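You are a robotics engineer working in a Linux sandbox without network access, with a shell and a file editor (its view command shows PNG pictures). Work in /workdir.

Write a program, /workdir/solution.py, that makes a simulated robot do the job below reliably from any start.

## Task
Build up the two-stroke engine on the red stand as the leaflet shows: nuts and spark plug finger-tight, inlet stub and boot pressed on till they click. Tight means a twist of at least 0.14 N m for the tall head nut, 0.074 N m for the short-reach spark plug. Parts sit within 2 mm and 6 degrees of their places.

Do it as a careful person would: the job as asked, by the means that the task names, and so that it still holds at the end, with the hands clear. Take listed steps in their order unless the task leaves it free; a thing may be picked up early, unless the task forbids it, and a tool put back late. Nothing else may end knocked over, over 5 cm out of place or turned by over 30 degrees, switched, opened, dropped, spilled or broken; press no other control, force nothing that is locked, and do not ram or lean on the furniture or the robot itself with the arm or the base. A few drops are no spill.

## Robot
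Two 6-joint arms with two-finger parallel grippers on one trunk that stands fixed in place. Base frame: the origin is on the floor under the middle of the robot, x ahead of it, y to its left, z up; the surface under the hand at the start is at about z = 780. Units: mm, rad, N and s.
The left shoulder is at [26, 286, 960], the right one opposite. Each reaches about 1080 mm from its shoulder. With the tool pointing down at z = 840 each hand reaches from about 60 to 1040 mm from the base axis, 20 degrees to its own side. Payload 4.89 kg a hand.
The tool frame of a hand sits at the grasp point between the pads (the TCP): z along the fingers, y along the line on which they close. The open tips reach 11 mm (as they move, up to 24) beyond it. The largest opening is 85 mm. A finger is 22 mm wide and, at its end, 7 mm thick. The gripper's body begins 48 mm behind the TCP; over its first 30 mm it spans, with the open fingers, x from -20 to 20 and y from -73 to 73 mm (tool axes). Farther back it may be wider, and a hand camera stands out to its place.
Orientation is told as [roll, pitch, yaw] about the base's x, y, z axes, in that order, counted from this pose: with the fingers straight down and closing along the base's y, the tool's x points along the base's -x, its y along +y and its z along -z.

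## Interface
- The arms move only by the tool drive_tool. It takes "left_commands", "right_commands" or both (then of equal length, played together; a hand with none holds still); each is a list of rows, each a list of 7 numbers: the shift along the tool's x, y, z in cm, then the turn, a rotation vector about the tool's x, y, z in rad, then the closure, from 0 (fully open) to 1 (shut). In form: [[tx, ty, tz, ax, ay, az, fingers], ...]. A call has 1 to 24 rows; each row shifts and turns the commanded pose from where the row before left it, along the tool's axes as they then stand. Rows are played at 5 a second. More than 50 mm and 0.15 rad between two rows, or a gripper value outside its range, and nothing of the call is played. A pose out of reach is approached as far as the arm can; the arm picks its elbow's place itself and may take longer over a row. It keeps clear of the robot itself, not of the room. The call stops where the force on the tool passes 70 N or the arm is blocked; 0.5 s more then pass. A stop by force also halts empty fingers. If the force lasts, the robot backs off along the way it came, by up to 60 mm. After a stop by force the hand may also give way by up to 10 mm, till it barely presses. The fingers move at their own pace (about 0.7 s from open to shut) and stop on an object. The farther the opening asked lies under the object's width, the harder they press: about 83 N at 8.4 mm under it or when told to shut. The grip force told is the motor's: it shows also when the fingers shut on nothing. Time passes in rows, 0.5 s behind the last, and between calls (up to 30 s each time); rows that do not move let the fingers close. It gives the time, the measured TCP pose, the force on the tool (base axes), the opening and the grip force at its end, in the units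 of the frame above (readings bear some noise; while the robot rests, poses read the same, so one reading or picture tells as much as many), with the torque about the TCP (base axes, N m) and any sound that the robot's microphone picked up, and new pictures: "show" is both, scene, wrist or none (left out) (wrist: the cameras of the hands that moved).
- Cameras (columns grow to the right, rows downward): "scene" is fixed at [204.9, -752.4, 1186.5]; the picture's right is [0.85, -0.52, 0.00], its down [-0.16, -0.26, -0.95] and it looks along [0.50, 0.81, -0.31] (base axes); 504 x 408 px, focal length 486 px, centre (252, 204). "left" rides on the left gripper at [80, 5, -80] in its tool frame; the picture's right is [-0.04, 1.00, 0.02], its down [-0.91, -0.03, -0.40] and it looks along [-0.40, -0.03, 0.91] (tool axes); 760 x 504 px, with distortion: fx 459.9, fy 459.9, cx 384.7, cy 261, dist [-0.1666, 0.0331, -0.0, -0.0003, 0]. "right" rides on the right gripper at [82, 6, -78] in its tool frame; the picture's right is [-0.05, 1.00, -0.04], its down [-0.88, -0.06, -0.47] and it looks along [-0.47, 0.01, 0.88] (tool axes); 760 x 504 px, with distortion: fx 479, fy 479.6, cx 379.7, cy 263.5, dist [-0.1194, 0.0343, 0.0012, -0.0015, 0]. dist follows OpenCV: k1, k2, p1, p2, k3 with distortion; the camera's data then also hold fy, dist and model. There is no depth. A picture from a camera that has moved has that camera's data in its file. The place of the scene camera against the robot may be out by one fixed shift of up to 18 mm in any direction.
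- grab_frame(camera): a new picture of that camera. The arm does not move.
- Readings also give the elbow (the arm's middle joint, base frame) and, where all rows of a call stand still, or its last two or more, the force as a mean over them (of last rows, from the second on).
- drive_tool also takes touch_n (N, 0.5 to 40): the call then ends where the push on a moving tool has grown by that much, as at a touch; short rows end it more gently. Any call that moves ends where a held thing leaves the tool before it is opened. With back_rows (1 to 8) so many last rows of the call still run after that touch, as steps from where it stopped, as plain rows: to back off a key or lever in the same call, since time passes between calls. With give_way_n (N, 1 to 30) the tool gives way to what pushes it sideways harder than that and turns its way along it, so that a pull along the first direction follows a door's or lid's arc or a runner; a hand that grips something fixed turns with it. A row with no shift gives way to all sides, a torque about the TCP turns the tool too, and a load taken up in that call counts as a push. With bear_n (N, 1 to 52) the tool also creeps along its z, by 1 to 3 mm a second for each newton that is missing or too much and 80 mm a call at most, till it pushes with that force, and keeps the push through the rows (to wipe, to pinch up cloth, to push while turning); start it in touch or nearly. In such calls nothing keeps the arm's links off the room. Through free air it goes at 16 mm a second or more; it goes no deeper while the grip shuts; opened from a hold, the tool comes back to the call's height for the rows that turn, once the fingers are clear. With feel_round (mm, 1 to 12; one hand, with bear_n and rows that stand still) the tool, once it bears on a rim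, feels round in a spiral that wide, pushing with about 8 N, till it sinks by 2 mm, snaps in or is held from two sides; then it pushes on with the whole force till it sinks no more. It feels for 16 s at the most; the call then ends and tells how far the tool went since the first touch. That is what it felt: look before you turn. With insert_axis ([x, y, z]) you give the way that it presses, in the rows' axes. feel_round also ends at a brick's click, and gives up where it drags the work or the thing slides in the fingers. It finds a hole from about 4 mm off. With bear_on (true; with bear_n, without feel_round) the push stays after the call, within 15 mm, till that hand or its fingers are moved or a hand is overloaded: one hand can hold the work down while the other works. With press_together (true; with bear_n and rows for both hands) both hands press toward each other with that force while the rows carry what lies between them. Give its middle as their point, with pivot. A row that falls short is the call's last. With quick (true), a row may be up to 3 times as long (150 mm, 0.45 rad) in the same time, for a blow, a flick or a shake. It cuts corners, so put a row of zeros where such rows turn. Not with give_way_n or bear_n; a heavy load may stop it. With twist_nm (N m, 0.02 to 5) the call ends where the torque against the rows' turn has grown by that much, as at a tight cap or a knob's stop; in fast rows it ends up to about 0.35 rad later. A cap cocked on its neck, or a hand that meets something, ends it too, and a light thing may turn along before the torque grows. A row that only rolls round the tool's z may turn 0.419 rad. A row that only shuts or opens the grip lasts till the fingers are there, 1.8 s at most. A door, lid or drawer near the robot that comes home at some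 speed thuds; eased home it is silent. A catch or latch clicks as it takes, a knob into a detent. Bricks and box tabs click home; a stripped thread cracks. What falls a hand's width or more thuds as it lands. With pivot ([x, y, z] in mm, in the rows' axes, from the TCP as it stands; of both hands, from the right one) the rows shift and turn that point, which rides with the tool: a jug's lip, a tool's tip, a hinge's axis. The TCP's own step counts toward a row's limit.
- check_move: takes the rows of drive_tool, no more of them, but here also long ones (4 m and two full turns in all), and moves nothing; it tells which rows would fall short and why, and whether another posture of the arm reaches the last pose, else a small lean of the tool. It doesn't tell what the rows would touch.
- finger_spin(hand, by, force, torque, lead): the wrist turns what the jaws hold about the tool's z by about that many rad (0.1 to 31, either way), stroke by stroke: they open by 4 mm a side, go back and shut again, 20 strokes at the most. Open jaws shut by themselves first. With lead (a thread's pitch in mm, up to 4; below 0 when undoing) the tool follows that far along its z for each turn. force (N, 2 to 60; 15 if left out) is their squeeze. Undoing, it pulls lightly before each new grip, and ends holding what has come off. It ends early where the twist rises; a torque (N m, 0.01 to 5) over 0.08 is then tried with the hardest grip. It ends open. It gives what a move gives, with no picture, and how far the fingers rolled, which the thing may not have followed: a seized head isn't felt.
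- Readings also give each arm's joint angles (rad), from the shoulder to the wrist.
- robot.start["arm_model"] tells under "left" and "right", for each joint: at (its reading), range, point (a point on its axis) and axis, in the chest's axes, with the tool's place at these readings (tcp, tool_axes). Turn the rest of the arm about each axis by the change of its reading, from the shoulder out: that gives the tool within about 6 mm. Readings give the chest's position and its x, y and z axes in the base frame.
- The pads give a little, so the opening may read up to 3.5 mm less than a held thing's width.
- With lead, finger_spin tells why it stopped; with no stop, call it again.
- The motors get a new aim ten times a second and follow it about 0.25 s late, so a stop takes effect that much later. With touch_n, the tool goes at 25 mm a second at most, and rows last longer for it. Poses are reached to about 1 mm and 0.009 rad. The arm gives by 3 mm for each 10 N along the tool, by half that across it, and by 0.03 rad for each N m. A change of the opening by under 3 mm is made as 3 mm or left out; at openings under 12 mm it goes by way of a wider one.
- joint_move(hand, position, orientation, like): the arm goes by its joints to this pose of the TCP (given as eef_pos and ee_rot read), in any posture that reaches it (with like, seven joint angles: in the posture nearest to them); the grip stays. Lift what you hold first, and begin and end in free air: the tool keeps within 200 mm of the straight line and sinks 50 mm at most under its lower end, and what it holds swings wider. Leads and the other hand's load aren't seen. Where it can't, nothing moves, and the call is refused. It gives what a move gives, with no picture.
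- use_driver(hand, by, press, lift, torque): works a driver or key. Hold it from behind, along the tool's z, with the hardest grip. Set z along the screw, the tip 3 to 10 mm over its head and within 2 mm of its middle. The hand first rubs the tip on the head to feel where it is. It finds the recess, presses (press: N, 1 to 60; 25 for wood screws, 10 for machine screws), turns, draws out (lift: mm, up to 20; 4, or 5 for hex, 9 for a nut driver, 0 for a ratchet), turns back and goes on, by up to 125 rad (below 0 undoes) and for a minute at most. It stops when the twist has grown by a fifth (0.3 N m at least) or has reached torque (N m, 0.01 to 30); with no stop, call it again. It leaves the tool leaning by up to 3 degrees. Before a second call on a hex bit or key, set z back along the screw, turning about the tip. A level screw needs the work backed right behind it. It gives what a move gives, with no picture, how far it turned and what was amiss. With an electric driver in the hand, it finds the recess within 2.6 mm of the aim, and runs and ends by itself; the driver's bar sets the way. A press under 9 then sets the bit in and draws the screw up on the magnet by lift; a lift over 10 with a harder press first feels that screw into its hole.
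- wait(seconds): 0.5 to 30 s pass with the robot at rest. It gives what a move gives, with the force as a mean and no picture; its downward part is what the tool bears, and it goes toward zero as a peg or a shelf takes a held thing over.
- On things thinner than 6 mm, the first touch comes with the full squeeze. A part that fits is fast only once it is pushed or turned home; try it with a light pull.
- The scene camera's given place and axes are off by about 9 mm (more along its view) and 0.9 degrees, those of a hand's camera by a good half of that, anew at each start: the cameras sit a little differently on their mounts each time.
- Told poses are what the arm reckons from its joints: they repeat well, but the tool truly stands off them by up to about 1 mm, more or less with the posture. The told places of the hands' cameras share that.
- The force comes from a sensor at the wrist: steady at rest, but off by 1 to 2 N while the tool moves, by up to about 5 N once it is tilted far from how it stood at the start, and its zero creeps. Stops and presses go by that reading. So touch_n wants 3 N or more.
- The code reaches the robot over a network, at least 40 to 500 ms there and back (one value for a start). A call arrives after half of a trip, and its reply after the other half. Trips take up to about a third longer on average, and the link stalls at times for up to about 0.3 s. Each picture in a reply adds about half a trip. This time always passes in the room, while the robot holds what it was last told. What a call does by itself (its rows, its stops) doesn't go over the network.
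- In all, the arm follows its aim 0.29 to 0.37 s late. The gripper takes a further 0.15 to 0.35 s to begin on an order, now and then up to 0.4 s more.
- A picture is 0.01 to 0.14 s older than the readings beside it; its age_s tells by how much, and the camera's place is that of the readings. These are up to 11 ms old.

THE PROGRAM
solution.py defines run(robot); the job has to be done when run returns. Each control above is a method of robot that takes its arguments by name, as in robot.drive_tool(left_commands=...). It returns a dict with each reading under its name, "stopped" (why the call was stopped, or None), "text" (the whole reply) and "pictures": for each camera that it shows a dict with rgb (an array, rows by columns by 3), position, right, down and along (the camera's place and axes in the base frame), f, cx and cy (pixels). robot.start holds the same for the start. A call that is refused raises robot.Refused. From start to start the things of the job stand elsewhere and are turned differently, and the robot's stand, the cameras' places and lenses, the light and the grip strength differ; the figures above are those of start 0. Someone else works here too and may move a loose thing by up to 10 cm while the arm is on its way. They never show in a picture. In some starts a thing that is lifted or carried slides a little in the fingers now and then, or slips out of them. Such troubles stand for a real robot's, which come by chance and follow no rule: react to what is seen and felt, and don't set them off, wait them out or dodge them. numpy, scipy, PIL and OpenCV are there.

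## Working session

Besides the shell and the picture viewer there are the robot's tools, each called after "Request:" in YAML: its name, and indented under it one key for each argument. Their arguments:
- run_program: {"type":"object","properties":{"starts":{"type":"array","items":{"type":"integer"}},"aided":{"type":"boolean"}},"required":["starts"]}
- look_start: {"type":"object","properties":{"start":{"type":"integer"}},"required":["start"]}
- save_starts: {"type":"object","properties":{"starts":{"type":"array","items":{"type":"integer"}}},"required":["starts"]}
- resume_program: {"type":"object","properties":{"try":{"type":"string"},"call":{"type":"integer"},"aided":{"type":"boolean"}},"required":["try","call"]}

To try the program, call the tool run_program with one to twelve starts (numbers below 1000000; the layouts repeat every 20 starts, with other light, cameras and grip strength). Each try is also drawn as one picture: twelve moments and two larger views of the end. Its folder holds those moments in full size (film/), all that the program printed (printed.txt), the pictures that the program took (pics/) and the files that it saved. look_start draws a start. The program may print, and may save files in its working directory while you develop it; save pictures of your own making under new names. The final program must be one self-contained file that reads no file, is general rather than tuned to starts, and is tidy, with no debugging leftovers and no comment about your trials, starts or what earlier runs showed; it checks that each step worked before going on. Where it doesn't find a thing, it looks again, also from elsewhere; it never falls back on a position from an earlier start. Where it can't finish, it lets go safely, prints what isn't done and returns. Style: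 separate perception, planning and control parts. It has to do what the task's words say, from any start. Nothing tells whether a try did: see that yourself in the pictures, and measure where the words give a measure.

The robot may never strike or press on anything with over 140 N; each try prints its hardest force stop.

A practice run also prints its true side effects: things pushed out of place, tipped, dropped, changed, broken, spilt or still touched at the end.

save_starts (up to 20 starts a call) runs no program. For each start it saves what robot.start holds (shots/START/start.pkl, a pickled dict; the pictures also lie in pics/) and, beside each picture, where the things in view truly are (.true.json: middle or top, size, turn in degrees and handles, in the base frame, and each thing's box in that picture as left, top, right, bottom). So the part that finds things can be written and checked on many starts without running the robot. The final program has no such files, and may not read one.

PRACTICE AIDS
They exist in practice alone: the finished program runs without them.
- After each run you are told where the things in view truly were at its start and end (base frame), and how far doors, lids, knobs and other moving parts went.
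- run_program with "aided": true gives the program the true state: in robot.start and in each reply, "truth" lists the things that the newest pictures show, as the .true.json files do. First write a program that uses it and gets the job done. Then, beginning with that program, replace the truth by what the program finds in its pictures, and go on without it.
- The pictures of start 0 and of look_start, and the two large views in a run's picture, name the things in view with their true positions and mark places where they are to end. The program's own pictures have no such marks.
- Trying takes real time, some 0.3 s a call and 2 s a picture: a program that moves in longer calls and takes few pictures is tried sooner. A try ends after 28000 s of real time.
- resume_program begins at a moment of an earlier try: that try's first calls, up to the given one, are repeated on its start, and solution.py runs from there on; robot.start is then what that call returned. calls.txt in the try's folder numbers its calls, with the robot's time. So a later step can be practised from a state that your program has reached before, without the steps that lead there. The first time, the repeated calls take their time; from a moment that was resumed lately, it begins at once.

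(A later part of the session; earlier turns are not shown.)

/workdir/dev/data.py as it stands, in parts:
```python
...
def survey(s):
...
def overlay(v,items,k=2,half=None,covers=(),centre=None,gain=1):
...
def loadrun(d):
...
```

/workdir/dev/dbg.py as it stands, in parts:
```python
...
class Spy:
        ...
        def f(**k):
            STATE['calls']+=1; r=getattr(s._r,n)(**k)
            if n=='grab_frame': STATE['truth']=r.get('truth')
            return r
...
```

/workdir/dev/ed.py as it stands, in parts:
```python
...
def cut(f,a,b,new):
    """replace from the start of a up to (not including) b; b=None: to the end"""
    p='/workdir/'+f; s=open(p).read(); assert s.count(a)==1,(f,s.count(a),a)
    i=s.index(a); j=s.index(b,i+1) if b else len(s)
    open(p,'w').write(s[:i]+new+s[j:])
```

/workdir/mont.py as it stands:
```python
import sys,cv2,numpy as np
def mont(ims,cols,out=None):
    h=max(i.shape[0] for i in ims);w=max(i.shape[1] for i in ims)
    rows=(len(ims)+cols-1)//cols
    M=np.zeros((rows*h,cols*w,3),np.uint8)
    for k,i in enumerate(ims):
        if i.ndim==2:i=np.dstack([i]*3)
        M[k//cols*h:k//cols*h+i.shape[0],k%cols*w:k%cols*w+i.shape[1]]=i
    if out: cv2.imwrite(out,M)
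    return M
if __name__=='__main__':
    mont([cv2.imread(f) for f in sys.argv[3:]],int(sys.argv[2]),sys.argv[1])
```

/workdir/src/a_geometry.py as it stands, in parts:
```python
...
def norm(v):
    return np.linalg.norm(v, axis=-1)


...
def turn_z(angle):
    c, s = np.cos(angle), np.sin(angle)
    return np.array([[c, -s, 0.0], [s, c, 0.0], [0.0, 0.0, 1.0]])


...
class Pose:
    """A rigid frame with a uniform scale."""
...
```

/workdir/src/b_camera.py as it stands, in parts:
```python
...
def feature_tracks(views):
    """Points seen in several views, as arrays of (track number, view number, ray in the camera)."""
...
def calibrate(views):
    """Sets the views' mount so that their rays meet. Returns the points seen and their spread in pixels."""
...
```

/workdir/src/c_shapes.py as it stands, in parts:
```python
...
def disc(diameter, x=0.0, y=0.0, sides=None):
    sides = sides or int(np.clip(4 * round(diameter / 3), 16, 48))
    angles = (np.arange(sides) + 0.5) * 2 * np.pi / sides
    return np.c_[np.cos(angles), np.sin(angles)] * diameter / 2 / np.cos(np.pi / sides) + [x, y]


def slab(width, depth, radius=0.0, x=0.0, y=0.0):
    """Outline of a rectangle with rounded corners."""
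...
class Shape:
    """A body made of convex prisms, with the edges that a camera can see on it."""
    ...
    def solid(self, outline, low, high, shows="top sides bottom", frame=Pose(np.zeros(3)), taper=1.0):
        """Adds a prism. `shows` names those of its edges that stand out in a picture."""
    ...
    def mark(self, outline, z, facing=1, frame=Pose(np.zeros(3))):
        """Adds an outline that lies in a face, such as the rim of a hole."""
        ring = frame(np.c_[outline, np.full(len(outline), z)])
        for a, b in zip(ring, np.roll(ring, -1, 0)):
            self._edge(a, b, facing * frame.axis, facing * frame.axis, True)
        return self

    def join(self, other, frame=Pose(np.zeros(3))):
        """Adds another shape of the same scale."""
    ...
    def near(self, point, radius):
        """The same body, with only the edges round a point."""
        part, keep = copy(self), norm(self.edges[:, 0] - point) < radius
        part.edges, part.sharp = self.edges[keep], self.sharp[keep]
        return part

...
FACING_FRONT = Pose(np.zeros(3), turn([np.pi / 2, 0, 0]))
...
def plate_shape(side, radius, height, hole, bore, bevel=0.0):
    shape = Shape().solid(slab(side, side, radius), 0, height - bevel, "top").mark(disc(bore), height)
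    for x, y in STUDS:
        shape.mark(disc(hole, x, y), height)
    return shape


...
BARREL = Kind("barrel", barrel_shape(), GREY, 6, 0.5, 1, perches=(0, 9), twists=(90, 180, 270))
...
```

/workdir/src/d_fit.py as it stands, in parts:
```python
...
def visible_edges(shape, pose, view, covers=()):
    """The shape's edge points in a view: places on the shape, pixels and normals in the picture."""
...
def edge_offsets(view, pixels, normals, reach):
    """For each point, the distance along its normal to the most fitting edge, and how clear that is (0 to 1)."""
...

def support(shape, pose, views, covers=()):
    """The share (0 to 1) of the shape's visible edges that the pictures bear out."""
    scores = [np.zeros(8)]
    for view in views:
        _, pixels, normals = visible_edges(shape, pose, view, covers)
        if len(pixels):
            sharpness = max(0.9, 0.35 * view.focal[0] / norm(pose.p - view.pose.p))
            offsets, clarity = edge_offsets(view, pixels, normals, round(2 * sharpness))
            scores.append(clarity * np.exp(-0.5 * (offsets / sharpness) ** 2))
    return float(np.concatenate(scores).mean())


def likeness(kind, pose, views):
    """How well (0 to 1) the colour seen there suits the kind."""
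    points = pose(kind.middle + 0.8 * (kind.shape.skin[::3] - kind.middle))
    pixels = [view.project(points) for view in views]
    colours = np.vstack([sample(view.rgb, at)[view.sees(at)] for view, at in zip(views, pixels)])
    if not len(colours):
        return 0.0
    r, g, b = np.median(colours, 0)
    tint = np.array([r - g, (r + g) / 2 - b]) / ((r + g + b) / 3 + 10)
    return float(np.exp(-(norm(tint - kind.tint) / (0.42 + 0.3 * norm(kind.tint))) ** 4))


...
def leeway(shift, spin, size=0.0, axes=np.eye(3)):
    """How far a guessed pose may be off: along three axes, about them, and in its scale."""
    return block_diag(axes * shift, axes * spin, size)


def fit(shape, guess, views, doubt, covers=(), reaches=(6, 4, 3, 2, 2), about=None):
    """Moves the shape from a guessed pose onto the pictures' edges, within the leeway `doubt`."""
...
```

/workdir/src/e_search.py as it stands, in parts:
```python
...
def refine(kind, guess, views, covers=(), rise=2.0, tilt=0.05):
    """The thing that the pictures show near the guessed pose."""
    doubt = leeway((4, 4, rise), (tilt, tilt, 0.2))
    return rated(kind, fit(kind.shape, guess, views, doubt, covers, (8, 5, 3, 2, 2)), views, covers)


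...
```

```bash
cd /workdir && cat dev/dbg.py dev/x2.py dev/x3.py dev/data.py dev/sh.py dev/ed.py dev/odd.sh dev/st.sh dev/t10.py dev/all.sh dev/t6.py dev/t7.py
```

```text
# ---- development helpers
import pickle, time
np.set_printoptions(precision=2,suppress=True,linewidth=200)
LOG=[]; STATE={}
def T3(p): return (p.p,p.R,p.scale)
def ps(p): return '%s y%.1f t%.1f'%(p.p,np.degrees(p.yaw),np.degrees(p.tilt))
def wrapf(owner,name,after,before=None):
    g=globals(); f=g[name] if owner is None else getattr(owner,name)
    def w(*a,**k):
        b=before(*a,**k) if before else None
        r=f(*a,**k); after(r,b,*a,**k); return r
    if owner is None: g[name]=w
    else: setattr(owner,name,w)
def mark(views,tag,kind,pose,score=0):
    for v in views: v.log['fits'].append((tag,kind,T3(pose),score))
def _pic(v,b,a):
    v.log=dict(side=a.side,tool=(a.pose.p,a.pose.R),width=a.width,fits=[],tag='',t=a.reply['time_s'],step=STATE.get('step',-1),truth=STATE.get('truth')); LOG.append(v.log)
wrapf(Arm,'picture',_pic)
def _drive(r,b,a,rows,**k):
    if k or r:
        h=re.search(r'heard:.*',a.reply['text'])
        print('      %.0f %s d%s F%s Tz%.2f w%.1f/%.0f %s %s'%(a.reply['time_s'],','.join('%s%g'%(n[:2],x) for n,x in k.items() if n!='insert_axis'),(a.pose.p-b).round(1),a.reading('force'),a.reading('wrist_torque')[2],a.width,a.squeeze,'STOP' if r and ('changed by' in r or 'grew by' in r) else (r or '').split('): ')[-1][:70],h.group(0) if h else ''))
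    elif 'heard:' in a.reply['text']: print('      %.0f'%a.reply['time_s'],re.search(r'heard:.*',a.reply['text']).group(0))
wrapf(Arm,'drive',_drive,lambda a,*x,**k:a.pose.p)
wrapf(Arm,'tighten',lambda r,b,a,*x:print('    tighten',r,a.reply.get('fingers rolled'),a.reply['stopped'] if not r else ''))
wrapf(Arm,'grip_lightly',lambda r,b,a,w:print('    light w %.1f asked %.1f reads %.1f f %.1f'%(w,a.asked_width,a.width,a.squeeze)))
wrapf(None,'calibrate',lambda r,b,V:print('  cal',len(V),len(r[0]),'%.2f'%r[1],V[0].mount.error.p,turn_vector(V[0].mount.error.R)*1000))
wrapf(None,'measure_engine',lambda r,b,g,V,x:print('  engine %.2f'%r.score,ps(r.pose),'s %.4f'%r.pose.scale))
def _search(r,b,s,w,c,re_,V,*x):
    print('  search',' '.join('%s%.0f'%(t.kind.name[:2],t.score*100) for t in r))
    for t in r: mark(V,'search',t.kind.name,t.pose,t.score)
wrapf(Bench,'search',_search)
def _again(r,b,t,v,c): print('    again #%d %.2f'%(len(LOG)-1,r.score),r.middle-t.middle,'%.0f deg'%np.degrees(norm(turn_vector(r.pose.R@t.pose.R.T)))); mark([v],'again',t.kind.name,r.pose,r.score)
wrapf(None,'look_again',_again)
def _fing(r,b,k,h,tool,u,v,*x):
    a=STATE['f'].arm; print('    hand #%d %.2f'%(len(LOG)-1,r.score),r.middle-h(k.middle),np.degrees(turn_vector(r.pose.R@h.R.T)).round(1),'w%.1f/%.0f'%(a.width,a.squeeze)); mark([v],'hand',k.name,tool@r.pose,r.score)
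wrapf(None,'in_fingers',_fing)
def _foll(r,b,s,V,about,*x,**k): print('    follow %.2f'%r,s.engine(b.inverse()(about))-about,'%.2f'%np.degrees(s.engine.yaw-b.yaw)); mark(V,'follow','engine',s.engine)
wrapf(Bench,'follow_engine',_foll,lambda s,*a,**k:s.engine)
def _seat(r,b,s,st,V): print('    seat #%d %.2f'%(len(LOG)-1,r.score),ps(s.seat(st).inverse()@r.pose)); mark(V,'seat',st.kind.name,r.pose,r.score)
wrapf(Bench,'on_seat',_seat)
def _choose(t,b,p):
    if t.thing: g=t.grasp.grip; print('    plan %s %s %.1f/%.1f a%.2f h%g p%g s%g%s open %.1f fall %.1f'%('seat' if t.to_seat else 'DETOUR '+t.thing.kind.name,t.thing.middle.round(),t.cost,t.grasp.cost,g.angle,g.height,g.past,g.aside,' E'*g.endwise,t.grasp.opening-t.grasp.width,t.placing.fall))
wrapf(Planner,'choose',_choose)
wrapf(Fitter,'lower',lambda r,b,f,home,m,fall,*x:print('    lower aim',b,'left %.1f meets %.1f fall %.1f'%(r,m,fall)),lambda f,home,*x:(f.arm.pose.p-home.p)[:2])
def dump(f):
    b=f.bench
    return dict(engine=T3(b.engine),fitted=[(STEPS.index(s),T3(p)) for s,p in b.fitted.items()],boards=[(t.kind.name,T3(t.pose)) for t in b.boards.values()],loose=[(t.kind.name,T3(t.pose)) for t in b.loose],side=f.arm.side,mounts={k:T3(a.mount.error) for k,a in f.arms.items()},call=STATE['calls'],model=STATE['model'])
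def save():
    f=STATE['f']; pickle.dump(dict(log=LOG,states=STATE['states'],mounts={k:T3(a.mount.error) for k,a in f.arms.items()}),open('log.pkl','wb'))
def _carry(f,st):
    STATE['step']=k=STEPS.index(st); STATE['states'][k]=dump(f); save()
    print('STEP',k,st.kind.name,'t %.0f call %d real %.0f'%(f.arm.reply['time_s'],STATE['calls'],time.time()-STATE['t0']))
    if k>=globals().get('STOP_AT',99): raise Unfinished('dev stop')
wrapf(None,'carry_out',lambda *a:0,_carry)
wrapf(Fitter,'__init__',lambda r,b,f,robot:STATE.update(f=f))
class Spy:
    def __init__(s,r): s._r=r; s.start=r.start; s.Refused=r.Refused
    def __getattr__(s,n):
        def f(**k):
            STATE['calls']+=1; r=getattr(s._r,n)(**k)
            if n=='grab_frame': STATE['truth']=r.get('truth')
            return r
        return f
_run=run
def run(robot):
    STATE.update(calls=0,states={},t0=time.time())
    R=globals().get('RESUME')
    if R:
        K={k.name:k for k in list(globals().values()) if isinstance(k,Kind)}; P=lambda t:Pose(np.array(t[0]),np.array(t[1]),t[2])
        robot.start['arm_model']=R['model']; robot.start['pictures']={s:robot.grab_frame(camera=s)['pictures'][s] for s in ('left','right')}; STATE['calls']=R['call']+2
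        def survey(f):
            f.bench=b=Bench(P(R['engine'])); b.fitted={STEPS[i]:P(p) for i,p in R['fitted']}; b.boards={K[n]:Thing(K[n],P(p)) for n,p in R['boards']}; b.loose=[Thing(K[n],P(p),.6) for n,p in R['loose']]; f.arm=f.arms[R['side']]
            for k,a in f.arms.items(): a.mount.error=P(R['mounts'][k])
        Scout.survey=survey; Scout.survey_left=lambda f:0
        co=carry_out; globals()['carry_out']=lambda f,st:st in f.bench.fitted or co(f,st)
    STATE['model']=robot.start['arm_model']
    try: _run(Spy(robot))
    finally: save(); print(' '*1500+'\nEND real %.0f step %s'%(time.time()-STATE['t0'],STATE.get('step')))
STOP_AT=99
def run(robot):
    print({k:v for k,v in robot.start.items() if 'joint' in k or 'eef' in k or 'elbow' in k}); print(robot.start['text'][:400])
    R=Rotation.from_euler('xyz',robot.start['left_ee_rot']).as_matrix()@FINGERS_DOWN
    row=[*(R.T@np.array([.5,-1.5,0])),0,0,0,1-73.6/85]; row=[float(x) for x in row]
    print(robot.check_move(left_commands=[row]*4)['text'][:500])
import glob,pickle,sys,os,time,json
sys.path.insert(0,'/workdir')
from mont import mont
for f in sorted(glob.glob('/workdir/src/*.py')): exec(compile(open(f).read(),f,'exec'))
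KINDS={k.name:k for k in list(globals().values()) if isinstance(k,Kind)}; SHAPES={n:k.shape for n,k in KINDS.items()}
np.set_printoptions(precision=2,suppress=True,linewidth=170)
def survey(s):
    d=[x for x in glob.glob(f'/workdir/runs/00[567]_start{s}')][0]
    L=pickle.load(open(d+'/log.pkl','rb')); fs=sorted(glob.glob(d+'/pics/*.png'))[3:]
    M={'left':Mount(),'right':Mount()}; out=[]
    for e,f in zip(L['log'],fs):
        assert e['side'] in f
        v=View(dict(e['cam'],rgb=cv2.imread(f)[:,:,::-1]),M[e['side']]); v.tag=e['tag']; v.side=e['side']; v.read=e['read']; v.target=e['target']
        v.tool=Pose(np.array(e['read'][v.side+'_eef_pos']),Rotation.from_euler('xyz',e['read'][v.side+'_ee_rot']).as_matrix()@FINGERS_DOWN)
        if 'mask_hand' in globals(): mask_hand(v,v.tool,85)
        out.append(v)
    cf=f'/workdir/dev/cal/{s}.pkl'
    if os.path.exists(cf):
        for k,(p,R) in pickle.load(open(cf,'rb')).items(): M[k].error=Pose(p,R)
    return out,L['truth']
def scale_of(T):
    nom={'finn':(84,97,79),'gree':(76,76),'cyli':(84,84,24),'reed':(40,46,40),'rubb':(31,31,32)}
    a=np.array([(x,n) for t in T for x,n in zip(t.get('size',()),nom.get(t['name'][:4],()))]); return a[:,0]@a[:,1]/(a[:,1]@a[:,1])
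def rect(v,pose,z,x0,x1,y0,y1,k=4,grid=10):
    X,Y=np.meshgrid(np.arange(x0,x1,1/k),np.arange(y1,y0,-1/k))
    im=sample(v.rgb,v.project(pose(np.dstack([X,Y,X*0+z]))),cv2.INTER_CUBIC,cv2.BORDER_CONSTANT)[:,:,::-1].copy()
    for x in range(-300,300,grid):
        for y in range(-300,300,grid): cv2.circle(im,(int((x-x0)*k),int((y1-y)*k)),2 if x==0 or y==0 else 1,(0,255,0) if x*y else (255,0,0),-1)
    return im
def tpose(T,name,i=0):
    t=[t for t in T if t['name'].startswith(name)][i]
    return Pose(np.array([*t['centre'][:2],t['foot_top_z'][0]]),turn_z(np.radians(t['yaw'])),scale_of(T))
def runview(f,mount):
    return View(dict(json.load(open(f+'.json')),rgb=cv2.imread(f+'.png')[:,:,::-1]),mount)
def overlay(v,items,k=2,half=None,covers=(),centre=None,gain=1):
    im=cv2.resize(v.rgb[:,:,::-1],None,fx=k,fy=k,interpolation=cv2.INTER_CUBIC); allp=[]
    if gain!=1: im=cv2.convertScaleAbs(im,alpha=gain)
    for sh,po in items:
        sh=SHAPES[sh] if isinstance(sh,str) else sh
        _,px,n=visible_edges(sh,po,v,covers); allp.append(v.project(po(sh.edges[:,0].mean(0))))
        if not len(px): continue
        o,c=edge_offsets(v,px,n,2.)
        for p,g in zip(px,c*np.exp(-.5*o*o/.81)): cv2.circle(im,tuple(np.round(((p+.5)*k-.5)*8).astype(int)),7,(0,255,0) if g>.4 else (255,0,255),-1,cv2.LINE_AA,3)
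    if half:
        c=(np.mean(allp,0) if centre is None else v.project(centre))*k
        im=cv2.warpAffine(im,np.array([[1,0,round(half-c[0])],[0,1,round(half-c[1])]],float),(2*half,2*half))
    return im
def label(im,t,y=14):
    im=np.ascontiguousarray(im); cv2.putText(im,str(t),(3,y),0,.45,(0,0,0),3); cv2.putText(im,str(t),(3,y),0,.45,(255,255,255),1); return im
def loadrun(d):
    d=glob.glob(f'/workdir/runs/{d}')[0]
    L=pickle.load(open(d+'/log.pkl','rb')); fs=[f for f in glob.glob(d+'/pics/*.png') if 'scene' not in f and '/000_' not in f]
    fs.sort(key=lambda f:int(os.path.basename(f).split('_')[0]))
    M={'left':Mount(),'right':Mount()}
    for k,t in L['mounts'].items(): M[k].error=Pose(*t)
    def get(i):
        e,f=L['log'][i],fs[i]; assert e['side'] in f
        v=runview(f[:-4],M[e['side']]); v.side=e['side']; v.tool=Pose(*e['tool']); v.width=e['width']; v.e=e; v.file=f; v.i=i
        v.fits=[(t,k,Pose(*p),sc) for t,k,p,sc in e['fits']]
        mask_hand(v,v.tool,v.width); return v
    get.L=L; get.n=len(L['log']); get.dir=d
    return get
def benchof(get,k):
    R=get.L['states'][k]; b=Bench(Pose(*R['engine'])); b.fitted={STEPS[i]:Pose(*p) for i,p in R['fitted']}
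    b.boards={KINDS[n]:Thing(KINDS[n],Pose(*p)) for n,p in R['boards']}; b.loose=[Thing(KINDS[n],Pose(*p),.6) for n,p in R['loose']]; return b
# sh.py RUN i j k ... [half=130 k=2 cols=5 raw=1 full=1]: crops of logged pictures with the fits drawn -> v/a.png
from data import *
o=dict(half=130,k=2,cols=5,raw=0,full=0,gain=1); ims=[]
for a in sys.argv[1:]:
    if '=' in a: o[a.split('=')[0]]=eval(a.split('=')[1])
for a in sys.argv[1:]:
    if '=' in a: continue
    if 'start' in a: G=loadrun(a); nm=a.split('start')[1]; continue
    v=G(int(a)); it=[(k,p) for t,k,p,s in v.fits if k!='engine']
    c=np.mean([p(KINDS[k].middle) for k,p in it],0) if it else v.pose([0,0,150])
    im=overlay(v,[] if o['raw'] else it,o['k'],None if o['full'] else o['half'],centre=c,gain=o['gain'])
    ims.append(label(im,'s%s #%s '%(nm,a)+' '.join('%s %.2f'%(t,s) for t,k,p,s in v.fits[:2] if k!='engine')))
while len(ims)%min(o['cols'],len(ims)): ims.append(ims[0]*0)
cv2.imwrite('/workdir/v/a.png',np.vstack([np.hstack(ims[i:i+o['cols']]) for i in range(0,len(ims),o['cols'])]))
def sub(f,*pairs):
    p='/workdir/'+f; s=open(p).read()
    for a,b in zip(pairs[::2],pairs[1::2]):
        assert s.count(a)==1,(f,s.count(a),a)
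        s=s.replace(a,b)
    open(p,'w').write(s)
def cut(f,a,b,new):
    """replace from the start of a up to (not including) b; b=None: to the end"""
    p='/workdir/'+f; s=open(p).read(); assert s.count(a)==1,(f,s.count(a),a)
    i=s.index(a); j=s.index(b,i+1) if b else len(s)
    open(p,'w').write(s[:i]+new+s[j:])
#!/bin/bash
# the non-routine lines of runs
for d in /workdir/runs/$1; do echo "== $(basename $d)"; awk '/^STEP/{s=$2} /^  [a-zA-Z]/&&!/^  (engine|cal|search)/||/thud|crack|DETOUR|^Stopped|Error|left the tool|fe[0-9]/{sub(/^ +/,""); print s": "substr($0,1,'${2:-80}')}' $d/printed.txt | uniq -c | head -${3:-30} | sed 's/^ *1 //'; done
#!/bin/bash
# st.sh RUN step [lines]: the log of one step
awk '/^STEP/{on=($2=='$2')} on' /workdir/runs/$1/printed.txt | sed 's/^ *//; s/  */ /g' | cut -c1-${4:-125} | head -${3:-40}
from data import *
import cProfile,pstats
for r in sys.argv[1:]:
  G=loadrun(r)
  for i,e in enumerate(G.L['log']):
    tags=[f[0] for f in e['fits']]
    if 'seat' in tags and 'seat' in [f[0] for f in G.L['log'][i-1]['fits']] and i<102:
        b=benchof(G,e['step']); st=STEPS[e['step']]; V=[G(i-1),G(i)]; t=time.time(); e0=b.engine
        sc=b.follow_engine(V,b.seat(st)(UP*st.kind.height),[(st.kind.shape,b.seat(st))]); t1=time.time()
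        s=b.on_seat(st,V); o=b.seat(st).inverse()@s.pose; t2=time.time()
        b.fitted[st]=b.engine.inverse()@s.pose; nx=b.on_seat(STEPS[e['step']+1],V)
        print(i,st.kind.name,'follow %.2f'%sc,b.engine.p-e0.p,'seat %.2f'%s.sureness,o.p,'t%.1f'%np.degrees(o.tilt),'next(empty) %.2f z%.0f'%(nx.sureness,nx.pose.p[2]-b.seat(STEPS[e['step']+1]).p[2]),'%.1fs %.1fs %.1fs'%(t1-t,t2-t1,time.time()-t2))
#!/bin/bash
export OMP_NUM_THREADS=1 OPENBLAS_NUM_THREADS=1; cd /workdir/dev
python3 $1 0 1 2 3 4 5 6 7 8 9 > /tmp/a 2>&1 &  python3 $1 10 11 12 13 14 15 16 17 18 19 > /tmp/b 2>&1; wait; cat /tmp/a /tmp/b
from data import *
for s in map(int,sys.argv[1:]):
    V,T=survey(s); sc=scale_of(T); t0=time.time()
    v=V[1]; keep=v.mount.error; v.mount.error=Pose(np.zeros(3))
    G=sweep(CRANKCASE.shape,stances(CRANKCASE,1.0),busiest(CRANKCASE,grid(np.array([600,0,780.]),(260,240),9),[v],0.5),[v],9,6)
    C=sorted([rated(CRANKCASE,fit(CRANKCASE.shape,g,[v],leeway((9,9,0),(0,0,.2),.05),reaches=(12,9,6,4,3,2)),[v]) for g in G],key=lambda t:-t.score)
    v.mount.error=keep; t1=time.time()
    B=[v for v in V if v.side=='right' and v.tag in('board','engine')]
    G=sweep(CRANKCASE.shape,[Pose(UP*z,C[0].pose.R,k) for k in (.95,1,1.05) for z in range(-18,19,6)],grid(at_height(C[0].pose.p,780),42,6),B,6,2)
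    E=best_of([rated(CRANKCASE,fit(CRANKCASE.shape,g,B,leeway((9,9,9),(0,0,.2),.05),reaches=(12,9,6,4,3,2,2)),B) for g in G]); t2=time.time()
    B=B[:5]
    G=sweep(TRAY.shape,stances(TRAY,E.pose.scale),grid(E.pose.p+[0,-290,0],(220,150),9),B[:1]+B[3:4],9,4)
    Y=sorted([refine(TRAY,g,B,rise=.5,tilt=0) for g in G],key=lambda t:-t.score); Y[0]=right_way_round(Y[0],B,rise=.5,tilt=0); t3=time.time()
    print(s,'E %.2f'%E.score,'tray',[round(c.score,2) for c in Y[:2]],Y[0].pose.p-E.pose.p,'%.0f'%np.degrees(Y[0].pose.yaw),[(tpose(T,n).p-E.pose.p)[:2].round() for n in ('gree','copp','finn','cyli')],flush=True)
    pickle.dump([(t.pose.p,t.pose.R,t.pose.scale) for t in (E,Y[0])],open(f'cal/w{s}.pkl','wb'))
from data import *
exec(open('dbg.py').read().split('def arms')[0].split('def look')[1].split('\n',4)[4])
N={'reed':REED,'gree':BASE_GASKET,'finn':BARREL,'copp':HEAD_GASKET,'cyli':HEAD,'holl':DOWEL,'head':WASHER,'rubb':STUB,'tall':NUT}
LK={k:Linkage(MODEL[k],np.array([0,0,960.])) for k in MODEL}
for s in map(int,sys.argv[1:]):
    V,T=survey(s); t0=time.time(); E,Y=[Pose(*x) for x in pickle.load(open(f'cal/w{s}.pkl','rb'))]
    b=Bench(E); B=[v for v in V if v.side=='right' and v.tag=='board']
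    if os.environ.get('FIND'):
        b.boards[TRAY]=b.find_tray(E.p+[-40,-265,0],B[:1]+B[3:4]); b.boards[TRAY]=refine(TRAY,b.boards[TRAY].pose,B,rise=0,tilt=0)
        b.loose=b.search({REED:1,STUB:1,DOWEL:2,WASHER:4,NUT:4,PLUG:1,BOOT:1},b.boards[TRAY].pose.p,210,B)
        b.loose+=b.search({BASE_GASKET:1,HEAD_GASKET:1,BARREL:1,HEAD:1},E.p+[-30,260,9],(240,170),[v for v in V if v.side=='left' and v.tag=='board'])
        F=b.loose+[b.boards[TRAY]]
        pickle.dump([(f.kind.name,f.pose.p,f.pose.R,f.pose.scale,f.score) for f in F],open(f'cal/f{s}.pkl','wb'))
        o=[]
        for k in [TRAY,REED,STUB,DOWEL,WASHER,NUT,PLUG,BOOT,BASE_GASKET,HEAD_GASKET,BARREL,HEAD]:
            o.append(k.name[:2].upper())
            for f in F:
                if f.kind is k:
                    d=min([norm(np.array(t['centre'])-f.middle) for t in T if N.get(t['name'][:4]) is k]+[999])
                    o.append('%.0f'%(f.score*100)+('' if d<8 or d==999 else '?'))
        print(s,' '.join(o),'t %.0f'%(time.time()-t0),flush=True); continue
    F=[Thing(KINDS[n],Pose(p,R,k),c) for n,p,R,k,c in pickle.load(open(f'cal/f{s}.pkl','rb'))]
    b.boards[TRAY]=F.pop(); b.loose=F; b.place_rack(); o=[]
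    for st in STEPS:
        lk=LK['left' if st.kind.radius>40 else 'right']
        for k in range(4):
            t=Planner(b,st,lk).choose()
            if t.to_seat: break
            t.thing.pose=t.placing.part; g=t.grasp.grip; o.append('(%s %.1f/%.1f a%.1f%s)'%(t.thing.kind.name[:2],t.cost,t.grasp.cost,g.angle,'E'*g.endwise))
        b.fitted[st]=Pose(np.array(st.seat,float))
        if t.thing: b.loose.remove(t.thing); g=t.grasp
        if t.cost>3 or (st.kind.radius>40 and g.grip.angle): o.append(st.kind.name[:6]+('[%.1f/%.1f f%.0f a%.2f]'%(t.cost,g.cost,t.placing.fall,g.grip.angle) if t.thing else '[NONE]'))
    print(s,' '.join(o),'t %.0f'%(time.time()-t0),flush=True)
```

```bash
cd /workdir && for d in runs/021_start*; do echo "== $d"; grep -E '^  (cal|engine)' $d/printed.txt | cut -c1-110; done; cat runs/021_start3/printed.txt | grep STEP
```

```text
== runs/021_start0
  engine 0.80 [634.82  35.33 780.  ] y-82.1 t0.0 s 0.9317
  cal 5 724 0.18 [-2.59  2.12 -6.11] [ 2.02  1.11 -7.85]
  engine 0.74 [636.29  33.7  778.4 ] y-81.6 t0.0 s 0.9466
  cal 10 1417 0.26 [-1.83  3.31 -6.37] [ 3.06 -1.14 -5.38]
  engine 0.73 [636.22  33.75 779.67] y-81.8 t0.0 s 0.9455
  cal 9 2052 0.19 [ 3.75 -8.27 11.61] [6.11 2.22 4.05]
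== runs/021_start1
  engine 0.84 [483.42 125.26 780.  ] y-84.6 t0.0 s 0.9506
  cal 5 760 0.16 [ 6.16 -3.73 43.57] [0.35 1.02 1.37]
  engine 0.32 [482.6  130.14 796.48] y-84.6 t0.0 s 0.8101
== runs/021_start10
  engine 0.76 [662.65  37.5  780.  ] y-107.5 t0.0 s 1.0407
  cal 5 920 0.14 [ 6.29  6.33 -8.18] [-3.08  8.4  -4.7 ]
  engine 0.74 [673.02  50.49 774.02] y-107.1 t0.0 s 1.0905
  cal 10 1702 0.18 [6.09 4.83 1.88] [-3.63  8.32 -4.92]
  engine 0.74 [672.71  50.05 777.24] y-107.1 t0.0 s 1.0558
  cal 9 2989 0.21 [2.5  1.   2.54] [-5.46  3.55 -4.57]
== runs/021_start2
  engine 0.73 [470.28 -39.52 780.  ] y-87.1 t0.0 s 1.0670
  cal 5 432 0.17 [ -1.42  12.37 -82.31] [-0.73 -9.96  5.73]
  engine 0.19 [463.55 -38.62 794.35] y-87.7 t0.0 s 1.0965
== runs/021_start3
  engine 0.79 [671.89  11.37 780.  ] y-92.0 t0.0 s 0.9251
  cal 5 816 0.17 [  4.25   4.34 -25.77] [-7.75 -2.89  1.67]
  engine 0.77 [683.31  15.48 763.22] y-92.0 t0.0 s 1.0261
  cal 10 1290 0.20 [4.03 1.32 1.31] [-7.93 -3.78  3.09]
  engine 0.77 [682.43  15.12 771.99] y-92.1 t0.0 s 0.9418
  cal 9 2133 0.15 [-2.44  0.33 -6.09] [0.41 1.23 1.86]
== runs/021_start4
  engine 0.71 [705.37 -35.74 780.  ] y-95.7 t0.0 s 1.0440
  cal 5 562 0.28 [  0.34  10.04 -61.3 ] [-6.08  6.15  5.03]
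  engine 0.69 [711.31 -31.39 760.68] y-95.8 t0.0 s 1.2549
  cal 10 819 0.31 [-0.1   2.51  1.73] [-4.93  7.27  3.22]
  engine 0.14 [711.23 -31.78 765.73] y-97.7 t0.0 s 1.2020
== runs/021_start5
  engine 0.78 [672.12 -54.48 780.  ] y-102.7 t0.0 s 0.9436
  cal 5 1219 0.16 [ 1.29  1.84 14.86] [ 1.53 -2.54  6.56]
  engine 0.66 [672.67 -54.03 790.42] y-103.1 t0.0 s 0.8893
  cal 10 1990 0.26 [ 1.07  4.17 -0.93] [ 2.   -1.34  3.53]
  engine 0.66 [672.71 -54.01 786.59] y-102.9 t0.0 s 0.9366
  cal 9 1837 0.24 [ 4.95 -0.81 -0.1 ] [ 4.78 -5.47 -1.89]
== runs/021_start6
  engine 0.82 [503.12   6.53 780.  ] y-97.5 t0.0 s 0.9545
  cal 5 1191 0.12 [  1.2    3.16 -37.71] [ 3.24  1.77 -4.81]
  engine 0.79 [503.44   7.34 761.35] y-97.3 t0.0 s 1.0956
  cal 10 1740 0.15 [ 0.88 -2.18 10.88] [ 3.83  2.18 -5.02]
  engine 0.79 [503.47   7.27 776.26] y-97.3 t0.0 s 0.9412
  cal 9 2106 0.20 [ 4.14  2.32 -1.95] [4.82 2.21 1.  ]
== runs/021_start7
  engine 0.52 [668.59  80.92 780.  ] y-93.0 t0.0 s 0.9806
  cal 5 881 0.12 [-1.48  0.34  1.1 ] [-7.43  2.69  3.64]
  engine 0.60 [671.78  80.77 784.55] y-93.2 t0.0 s 0.9722
  cal 10 2008 0.17 [-0.91  0.45 -0.44] [-7.1   0.52  5.76]
  engine 0.60 [671.8   80.76 783.82] y-93.4 t0.0 s 0.9779
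  cal 9 2005 0.21 [-1.85 -2.92 -1.6 ] [-5.95  3.82 -6.16]
== runs/021_start8
  engine 0.71 [602.09   7.16 780.  ] y-79.2 t0.0 s 1.0565
  cal 5 948 0.19 [ -1.61   5.3  -37.4 ] [ 5.    8.91 -0.88]
  engine 0.74 [603.08   9.47 759.52] y-79.0 t0.0 s 1.1974
  cal 10 1469 0.23 [-0.56  0.55  0.45] [5.11 6.33 1.99]
  engine 0.74 [602.85   9.27 771.88] y-79.2 t0.0 s 1.0666
  cal 9 2353 0.15 [ 4.26 -0.34  7.17] [ 2.13 -3.5  -0.11]
STEP 0 reed block t 119 call 42 real 206
STEP 1 inlet stub t 187 call 66 real 253
STEP 2 dowel t 245 call 100 real 314
STEP 3 dowel t 294 call 127 real 375
STEP 4 base gasket t 351 call 158 real 445
STEP 5 barrel t 413 call 195 real 517
STEP 6 head gasket t 454 call 217 real 567
STEP 7 head t 500 call 244 real 716
STEP 8 washer t 539 call 266 real 773
STEP 9 washer t 579 call 287 real 833
STEP 10 washer t 617 call 310 real 884
STEP 11 washer t 661 call 337 real 941
STEP 12 nut t 694 call 357 real 996
STEP 13 nut t 845 call 432 real 1548
STEP 14 nut t 1005 call 509 real 2079
STEP 15 nut t 1200 call 605 real 2693
STEP 16 spark plug t 1385 call 705 real 3276
STEP 17 boot t 1501 call 759 real 3721
```

```bash
cd /workdir/dev && cat > t11.py <<'E'
from data import *
for s in map(int,sys.argv[1:]):
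    G=loadrun(f'021_start{s}'); V=[G(i) for i in range(min(G.n,11)) if G.L['log'][i]['side']=='right']
    fin=V[0].mount.error
    o=[]
    for sel in (range(1,6),range(0,6),range(0,len(V)),range(1,len(V))):
        V[0].mount.error=Pose(np.zeros(3)); p,m=calibrate([V[i] for i in sel]); o.append('%s %d'%(V[0].mount.error.p.round(1),len(p)))
    tr,ow,_=feature_tracks(V[:6])
    print(s,len(V),' | '.join(o),'far feats',(ow==0).sum(),flush=True)
E
export OMP_NUM_THREADS=1; python3 t11.py 0 1 2 3 4 > /tmp/a 2>&1 & python3 t11.py 5 6 7 8 10 > /tmp/b 2>&1; wait; cat /tmp/a /tmp/b
```

```text
0 11 [-2.7  2.  -5.5] 694 | [-2.3  2.3 -5.6] 910 | [-1.9  3.5 -6.3] 1572 | [-1.9  3.3 -6.4] 1359 far feats 197
1 10 [ 6.2 -4.  46.1] 758 | [6.4 2.  2.3] 1187 | [6.9 1.5 1.6] 1964 | [6.6 1.  1.8] 1495 far feats 297
2 10 [ -1.5  11.8 -76.2] 381 | [-1.8  2.  -3.6] 532 | [-1.7  1.7 -4.6] 985 | [-1.5  1.9 -4.8] 836 far feats 124
3 11 [  4.2   4.7 -28.8] 823 | [3.9 0.9 0.8] 1148 | [3.6 1.4 1.3] 1702 | [4.  1.3 1.3] 1339 far feats 242
4 11 [  0.3   9.9 -61. ] 563 | [0.  2.6 1.9] 764 | [0.2 2.6 1.7] 1235 | [0.  2.5 1.8] 1035 far feats 160
5 11 [ 1.3  1.9 14.1] 1206 | [ 1.1  3.7 -2.3] 1535 | [ 1.4  3.6 -1. ] 2302 | [ 1.1  4.2 -1. ] 2005 far feats 251
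6 11 [  1.2   3.6 -40.8] 1238 | [ 1.1 -2.6 11.7] 1579 | [ 1.  -2.3 11. ] 2297 | [ 0.9 -2.1 10.9] 1916 far feats 242
7 11 [-1.5  0.3  1.2] 889 | [-1.1  0.5 -1. ] 1294 | [-1.   0.5 -0.5] 2478 | [-0.9  0.4 -0.4] 2002 far feats 272
8 11 [ -1.6   5.3 -37.4] 946 | [-0.4  0.8  1.4] 1346 | [-0.4  0.5  0.5] 1958 | [-0.5  0.5  0.5] 1551 far feats 280
10 11 [ 6.3  5.9 -4.7] 936 | [6.1 4.5 0.3] 1326 | [6.1 4.2 1.9] 2225 | [6.1 4.8 1.9] 1780 far feats 268
```

```bash
cd /workdir/dev
python3 - <<'E'
from ed import *
cut('src/d_fit.py','def support(','def likeness','''def edge_scores(shape, pose, views, covers=()):
    """For each visible point on the shape's edges, how well (0 to 1) the pictures bear it out."""
    scores = [np.zeros(8)]
    for view in views:
        _, pixels, normals = visible_edges(shape, pose, view, covers)
        if len(pixels):
            sharpness = max(0.9, 0.35 * view.focal[0] / norm(pose.p - view.pose.p))
            offsets, clarity = edge_offsets(view, pixels, normals, round(2 * sharpness))
            scores.append(clarity * np.exp(-0.5 * (offsets / sharpness) ** 2))
    return np.concatenate(scores)


def support(shape, pose, views, covers=()):
    return float(edge_scores(shape, pose, views, covers).mean())


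''')
E
cat > t12.py <<'E'
from data import *
def test(nm,pose,V,yaw,covers=()):
    o=[]
    for k in range(4):
        g=Pose(pose.p,turn_z(np.radians(yaw)+k*np.pi/2),pose.scale)
        t=refine(BARREL,g,V); e=edge_scores(BARREL.shape,t.pose,V,covers)
        ex=edge_scores(BARREL.shape.near(np.array([0,-75,37.5]),33),t.pose,V,covers)
        o.append('%.2f/%4.0f/ex %.2f %3d %4.0f'%(t.score,(e-.3).sum(),ex.mean(),len(ex),(ex-.3).sum()))
    print(nm,' | '.join(o),flush=True)
for a in sys.argv[1:]:
    if 'start' in a:
        G=loadrun(a); V=[G(i) for i,e in enumerate(G.L['log']) if any(f[0]=='search' and f[1]=='barrel' for f in e['fits'])]
        if not V: continue
        pose=[p for t,k,p,s in V[0].fits if k=='barrel'][0]
        T=[t for v in V for t in (v.e['truth'] or []) if t['name'].startswith('finn')]
        test(a,pose,V,T[0]['yaw'])
    else:
        s=int(a); V,T=survey(s); V=[v for v in V if v.side=='left' and v.tag=='board']
        F=[Pose(p,R,k) for n,p,R,k,c in pickle.load(open(f'cal/f{s}.pkl','rb')) if n=='barrel']
        test(a,F[0],V,[t for t in T if t['name'].startswith('finn')][0]['yaw'])
E
export OMP_NUM_THREADS=1; python3 t12.py 021_start{0,3,5,6,7,8,10} 020_start2 > /tmp/a 2>&1 & python3 t12.py 1 4 9 11 12 13 14 15 16 17 18 19 > /tmp/b 2>&1; wait; cat /tmp/a /tmp/b
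```

```text
021_start0 0.76/ 756/ex 0.33 151    4 | 0.62/ 684/ex 0.22 712  -58 | 0.61/ 626/ex 0.09 548 -114 | 0.84/ 753/ex 0.00   8   -2
021_start3 0.72/ 898/ex 0.39 709   63 | 0.63/ 689/ex 0.10 634 -125 | 0.87/ 818/ex 0.04  55  -14 | 0.81/ 793/ex 0.07 136  -32
021_start5 0.71/ 731/ex 0.37 307   21 | 0.80/ 700/ex 0.00   8   -2 | 0.58/ 580/ex 0.05 418 -105 | 0.60/ 673/ex 0.27 702  -21
021_start6 0.67/ 768/ex 0.37 712   50 | 0.58/ 578/ex 0.12 715 -129 | 0.85/ 723/ex 0.33  17    1 | 0.80/ 704/ex 0.16  93  -13
021_start7 0.76/ 672/ex 0.25 124   -7 | 0.60/ 628/ex 0.24 709  -39 | 0.55/ 525/ex 0.08 627 -135 | 0.81/ 679/ex 0.00   8   -2
021_start8 0.82/ 765/ex 0.13  83  -15 | 0.62/ 636/ex 0.06 540 -128 | 0.63/ 655/ex 0.10 545 -110 | 0.78/ 748/ex 0.08 125  -27
021_start10 0.82/ 750/ex 0.11  73  -14 | 0.80/ 749/ex 0.14 100  -16 | 0.61/ 652/ex 0.15 643  -97 | 0.59/ 599/ex 0.07 638 -144
020_start2 0.69/ 829/ex 0.39 714   67 | 0.82/ 748/ex 0.08  84  -18 | 0.85/ 769/ex 0.27  42   -1 | 0.60/ 624/ex 0.10 630 -125
1 0.71/ 722/ex 0.44 567   82 | 0.75/ 598/ex 0.12 151  -28 | 0.87/ 635/ex 0.00   8   -2 | 0.64/ 549/ex 0.10 379  -77
4 0.69/ 464/ex 0.19  88  -10 | 0.54/ 394/ex 0.16 486  -70 | 0.56/ 409/ex 0.18 393  -46 | 0.70/ 463/ex 0.16  41   -6
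9 0.79/ 568/ex 0.19  93  -11 | 0.82/ 567/ex 0.07  37   -8 | 0.61/ 482/ex 0.13 479  -83 | 0.58/ 462/ex 0.12 574 -103
11 0.70/ 690/ex 0.41 570   62 | 0.76/ 583/ex 0.04 115  -30 | 0.85/ 621/ex 0.13  29   -5 | 0.61/ 503/ex 0.06 477 -112
12 0.66/ 614/ex 0.39 575   49 | 0.59/ 462/ex 0.10 454  -89 | 0.81/ 561/ex 0.13  20   -3 | 0.74/ 535/ex 0.05  99  -24
13 0.82/ 587/ex 0.36  35    2 | 0.57/ 441/ex 0.02 480 -132 | 0.63/ 563/ex 0.28 557  -12 | 0.76/ 562/ex 0.10  93  -18
14 0.85/ 598/ex 0.35  13    1 | 0.70/ 533/ex 0.04 216  -55 | 0.62/ 543/ex 0.23 573  -42 | 0.62/ 509/ex 0.12 441  -80
15 0.82/ 555/ex 0.00   8   -2 | 0.64/ 482/ex 0.08 283  -62 | 0.57/ 456/ex 0.13 561  -93 | 0.74/ 528/ex 0.08 102  -22
16 0.78/ 529/ex 0.00   8   -2 | 0.56/ 413/ex 0.07 463 -106 | 0.56/ 446/ex 0.18 572  -69 | 0.64/ 459/ex 0.02 214  -59
17 0.66/ 609/ex 0.31 491    6 | 0.62/ 519/ex 0.13 449  -76 | 0.81/ 589/ex 0.03  45  -12 | 0.72/ 548/ex 0.02 182  -51
18 0.68/ 442/ex 0.20  85   -9 | 0.50/ 336/ex 0.13 573 -100 | 0.54/ 364/ex 0.12 418  -74 | 0.72/ 446/ex 0.09  19   -4
19 0.82/ 623/ex 0.18  62   -8 | 0.74/ 578/ex 0.02 170  -47 | 0.63/ 557/ex 0.17 488  -62 | 0.64/ 549/ex 0.15 461  -70
```

```bash
cd /workdir/dev && cat > t13.py <<'E'
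from data import *
ims=[]
for a in ['021_start3','021_start6']:
    G=loadrun(a); V=[G(i) for i,e in enumerate(G.L['log']) if any(f[0]=='search' and f[1]=='barrel' for f in e['fits'])]
    pose=[p for t,k,p,s in V[0].fits if k=='barrel'][0]
    T=[t for v in V for t in (v.e['truth'] or []) if t['name'].startswith('finn')]
    t=refine(BARREL,Pose(pose.p,turn_z(np.radians(T[0]['yaw'])),pose.scale),V)
    c=t.pose([0,-40,45])
    if a[-1]=='3': ims.append(np.hstack([overlay(v,[],3,170,centre=c,gain=1.3) for v in V[1:5]]))
    ims.append(np.hstack([overlay(v,[('barrel',t.pose)],3,170,centre=c,gain=1.3) for v in V[1:5]]))
cv2.imwrite('../v/a.png',np.vstack(ims))
E
python3 t13.py
```

```text
(no output)
```

View /workdir/v/a.png

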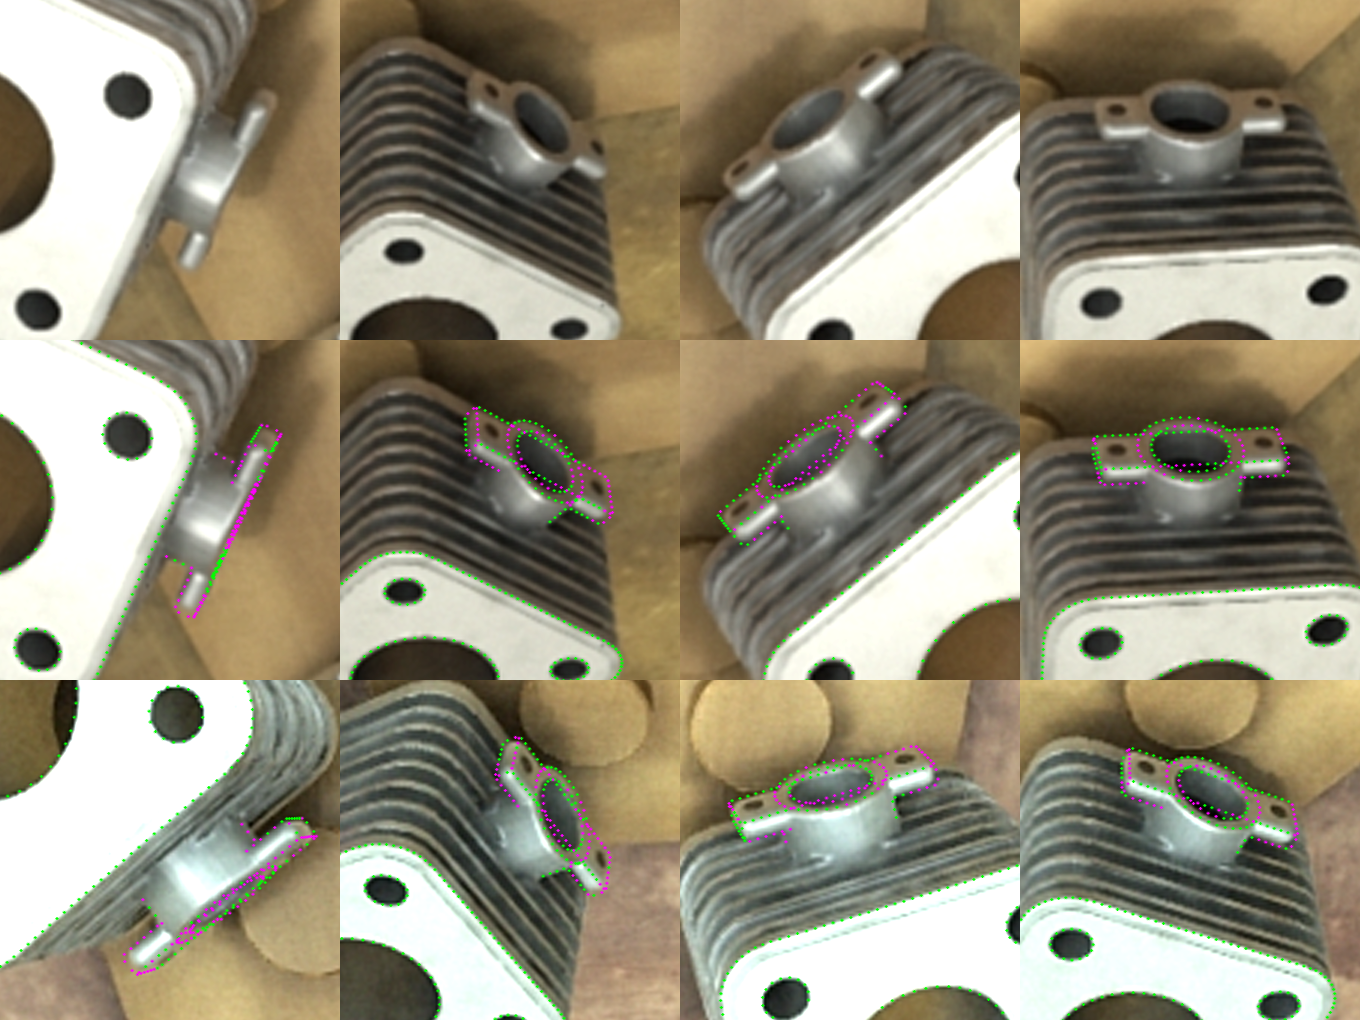

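```bash
cd /workdir/dev && cat > t14.py <<'E'
from data import *
D=[]
for a in ['021_start3','021_start6','020_start2','021_start5']:
    G=loadrun(a); V=[G(i) for i,e in enumerate(G.L['log']) if any(f[0]=='search' and f[1]=='barrel' for f in e['fits'])]
    pose=[p for t,k,p,s in V[0].fits if k=='barrel'][0]
    T=[t for v in V for t in (v.e['truth'] or []) if t['name'].startswith('finn')]
    top=plate_shape(84, 13, 79, 10.3, 40.4, 1.1)
    D.append((fit(top,Pose(pose.p,turn_z(np.radians(T[0]['yaw'])),pose.scale),V,leeway((4,4,2),(0,0,.2))),V))
def mk(P):
    s=Shape().solid(slab(84,84,13),0,78,"")
    s.solid(disc(P['d'],0,P['z']),42,P['y'],"top sides",FACING_FRONT).mark(disc(P['b'],0,P['z']),P['y'],1,FACING_FRONT)
    for x in (-P['hx'],P['hx']): s.mark(disc(P['hd'],x,P['z']),P['y'],1,FACING_FRONT)
    return s.solid(slab(P['w'],P['h'],0,0,P['z']),P['y']-P['t'],P['y'],frame=FACING_FRONT)
P=dict(d=26,z=38.5,b=19,y=55,w=46,h=12,t=4,hx=18.5,hd=5)
def sc(P):
    s=mk(P); return np.mean([support(s,p,V) for p,V in D])
best=sc(P); print(best)
for st in (1,.5,.5,.25):
    for k in P:
        for d in (st,-st):
            while (x:=sc({**P,k:P[k]+d}))>best: best=x; P[k]+=d
    print(round(best,3),P)
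E
python3 t14.py
```

```text
0.4133760405403012
0.459 {'d': 26, 'z': 37.5, 'b': 22, 'y': 54, 'w': 47, 'h': 12, 't': 3, 'hx': 19.5, 'hd': 8}
0.487 {'d': 26.5, 'z': 37.0, 'b': 20.5, 'y': 54, 'w': 47, 'h': 12.5, 't': 3.5, 'hx': 19.0, 'hd': 8}
0.488 {'d': 27.0, 'z': 37.0, 'b': 20.5, 'y': 54, 'w': 47, 'h': 12.5, 't': 3.5, 'hx': 19.0, 'hd': 8}
0.493 {'d': 27.0, 'z': 36.75, 'b': 20.75, 'y': 53.75, 'w': 47, 'h': 12.5, 't': 3.25, 'hx': 19.0, 'hd': 8}
```

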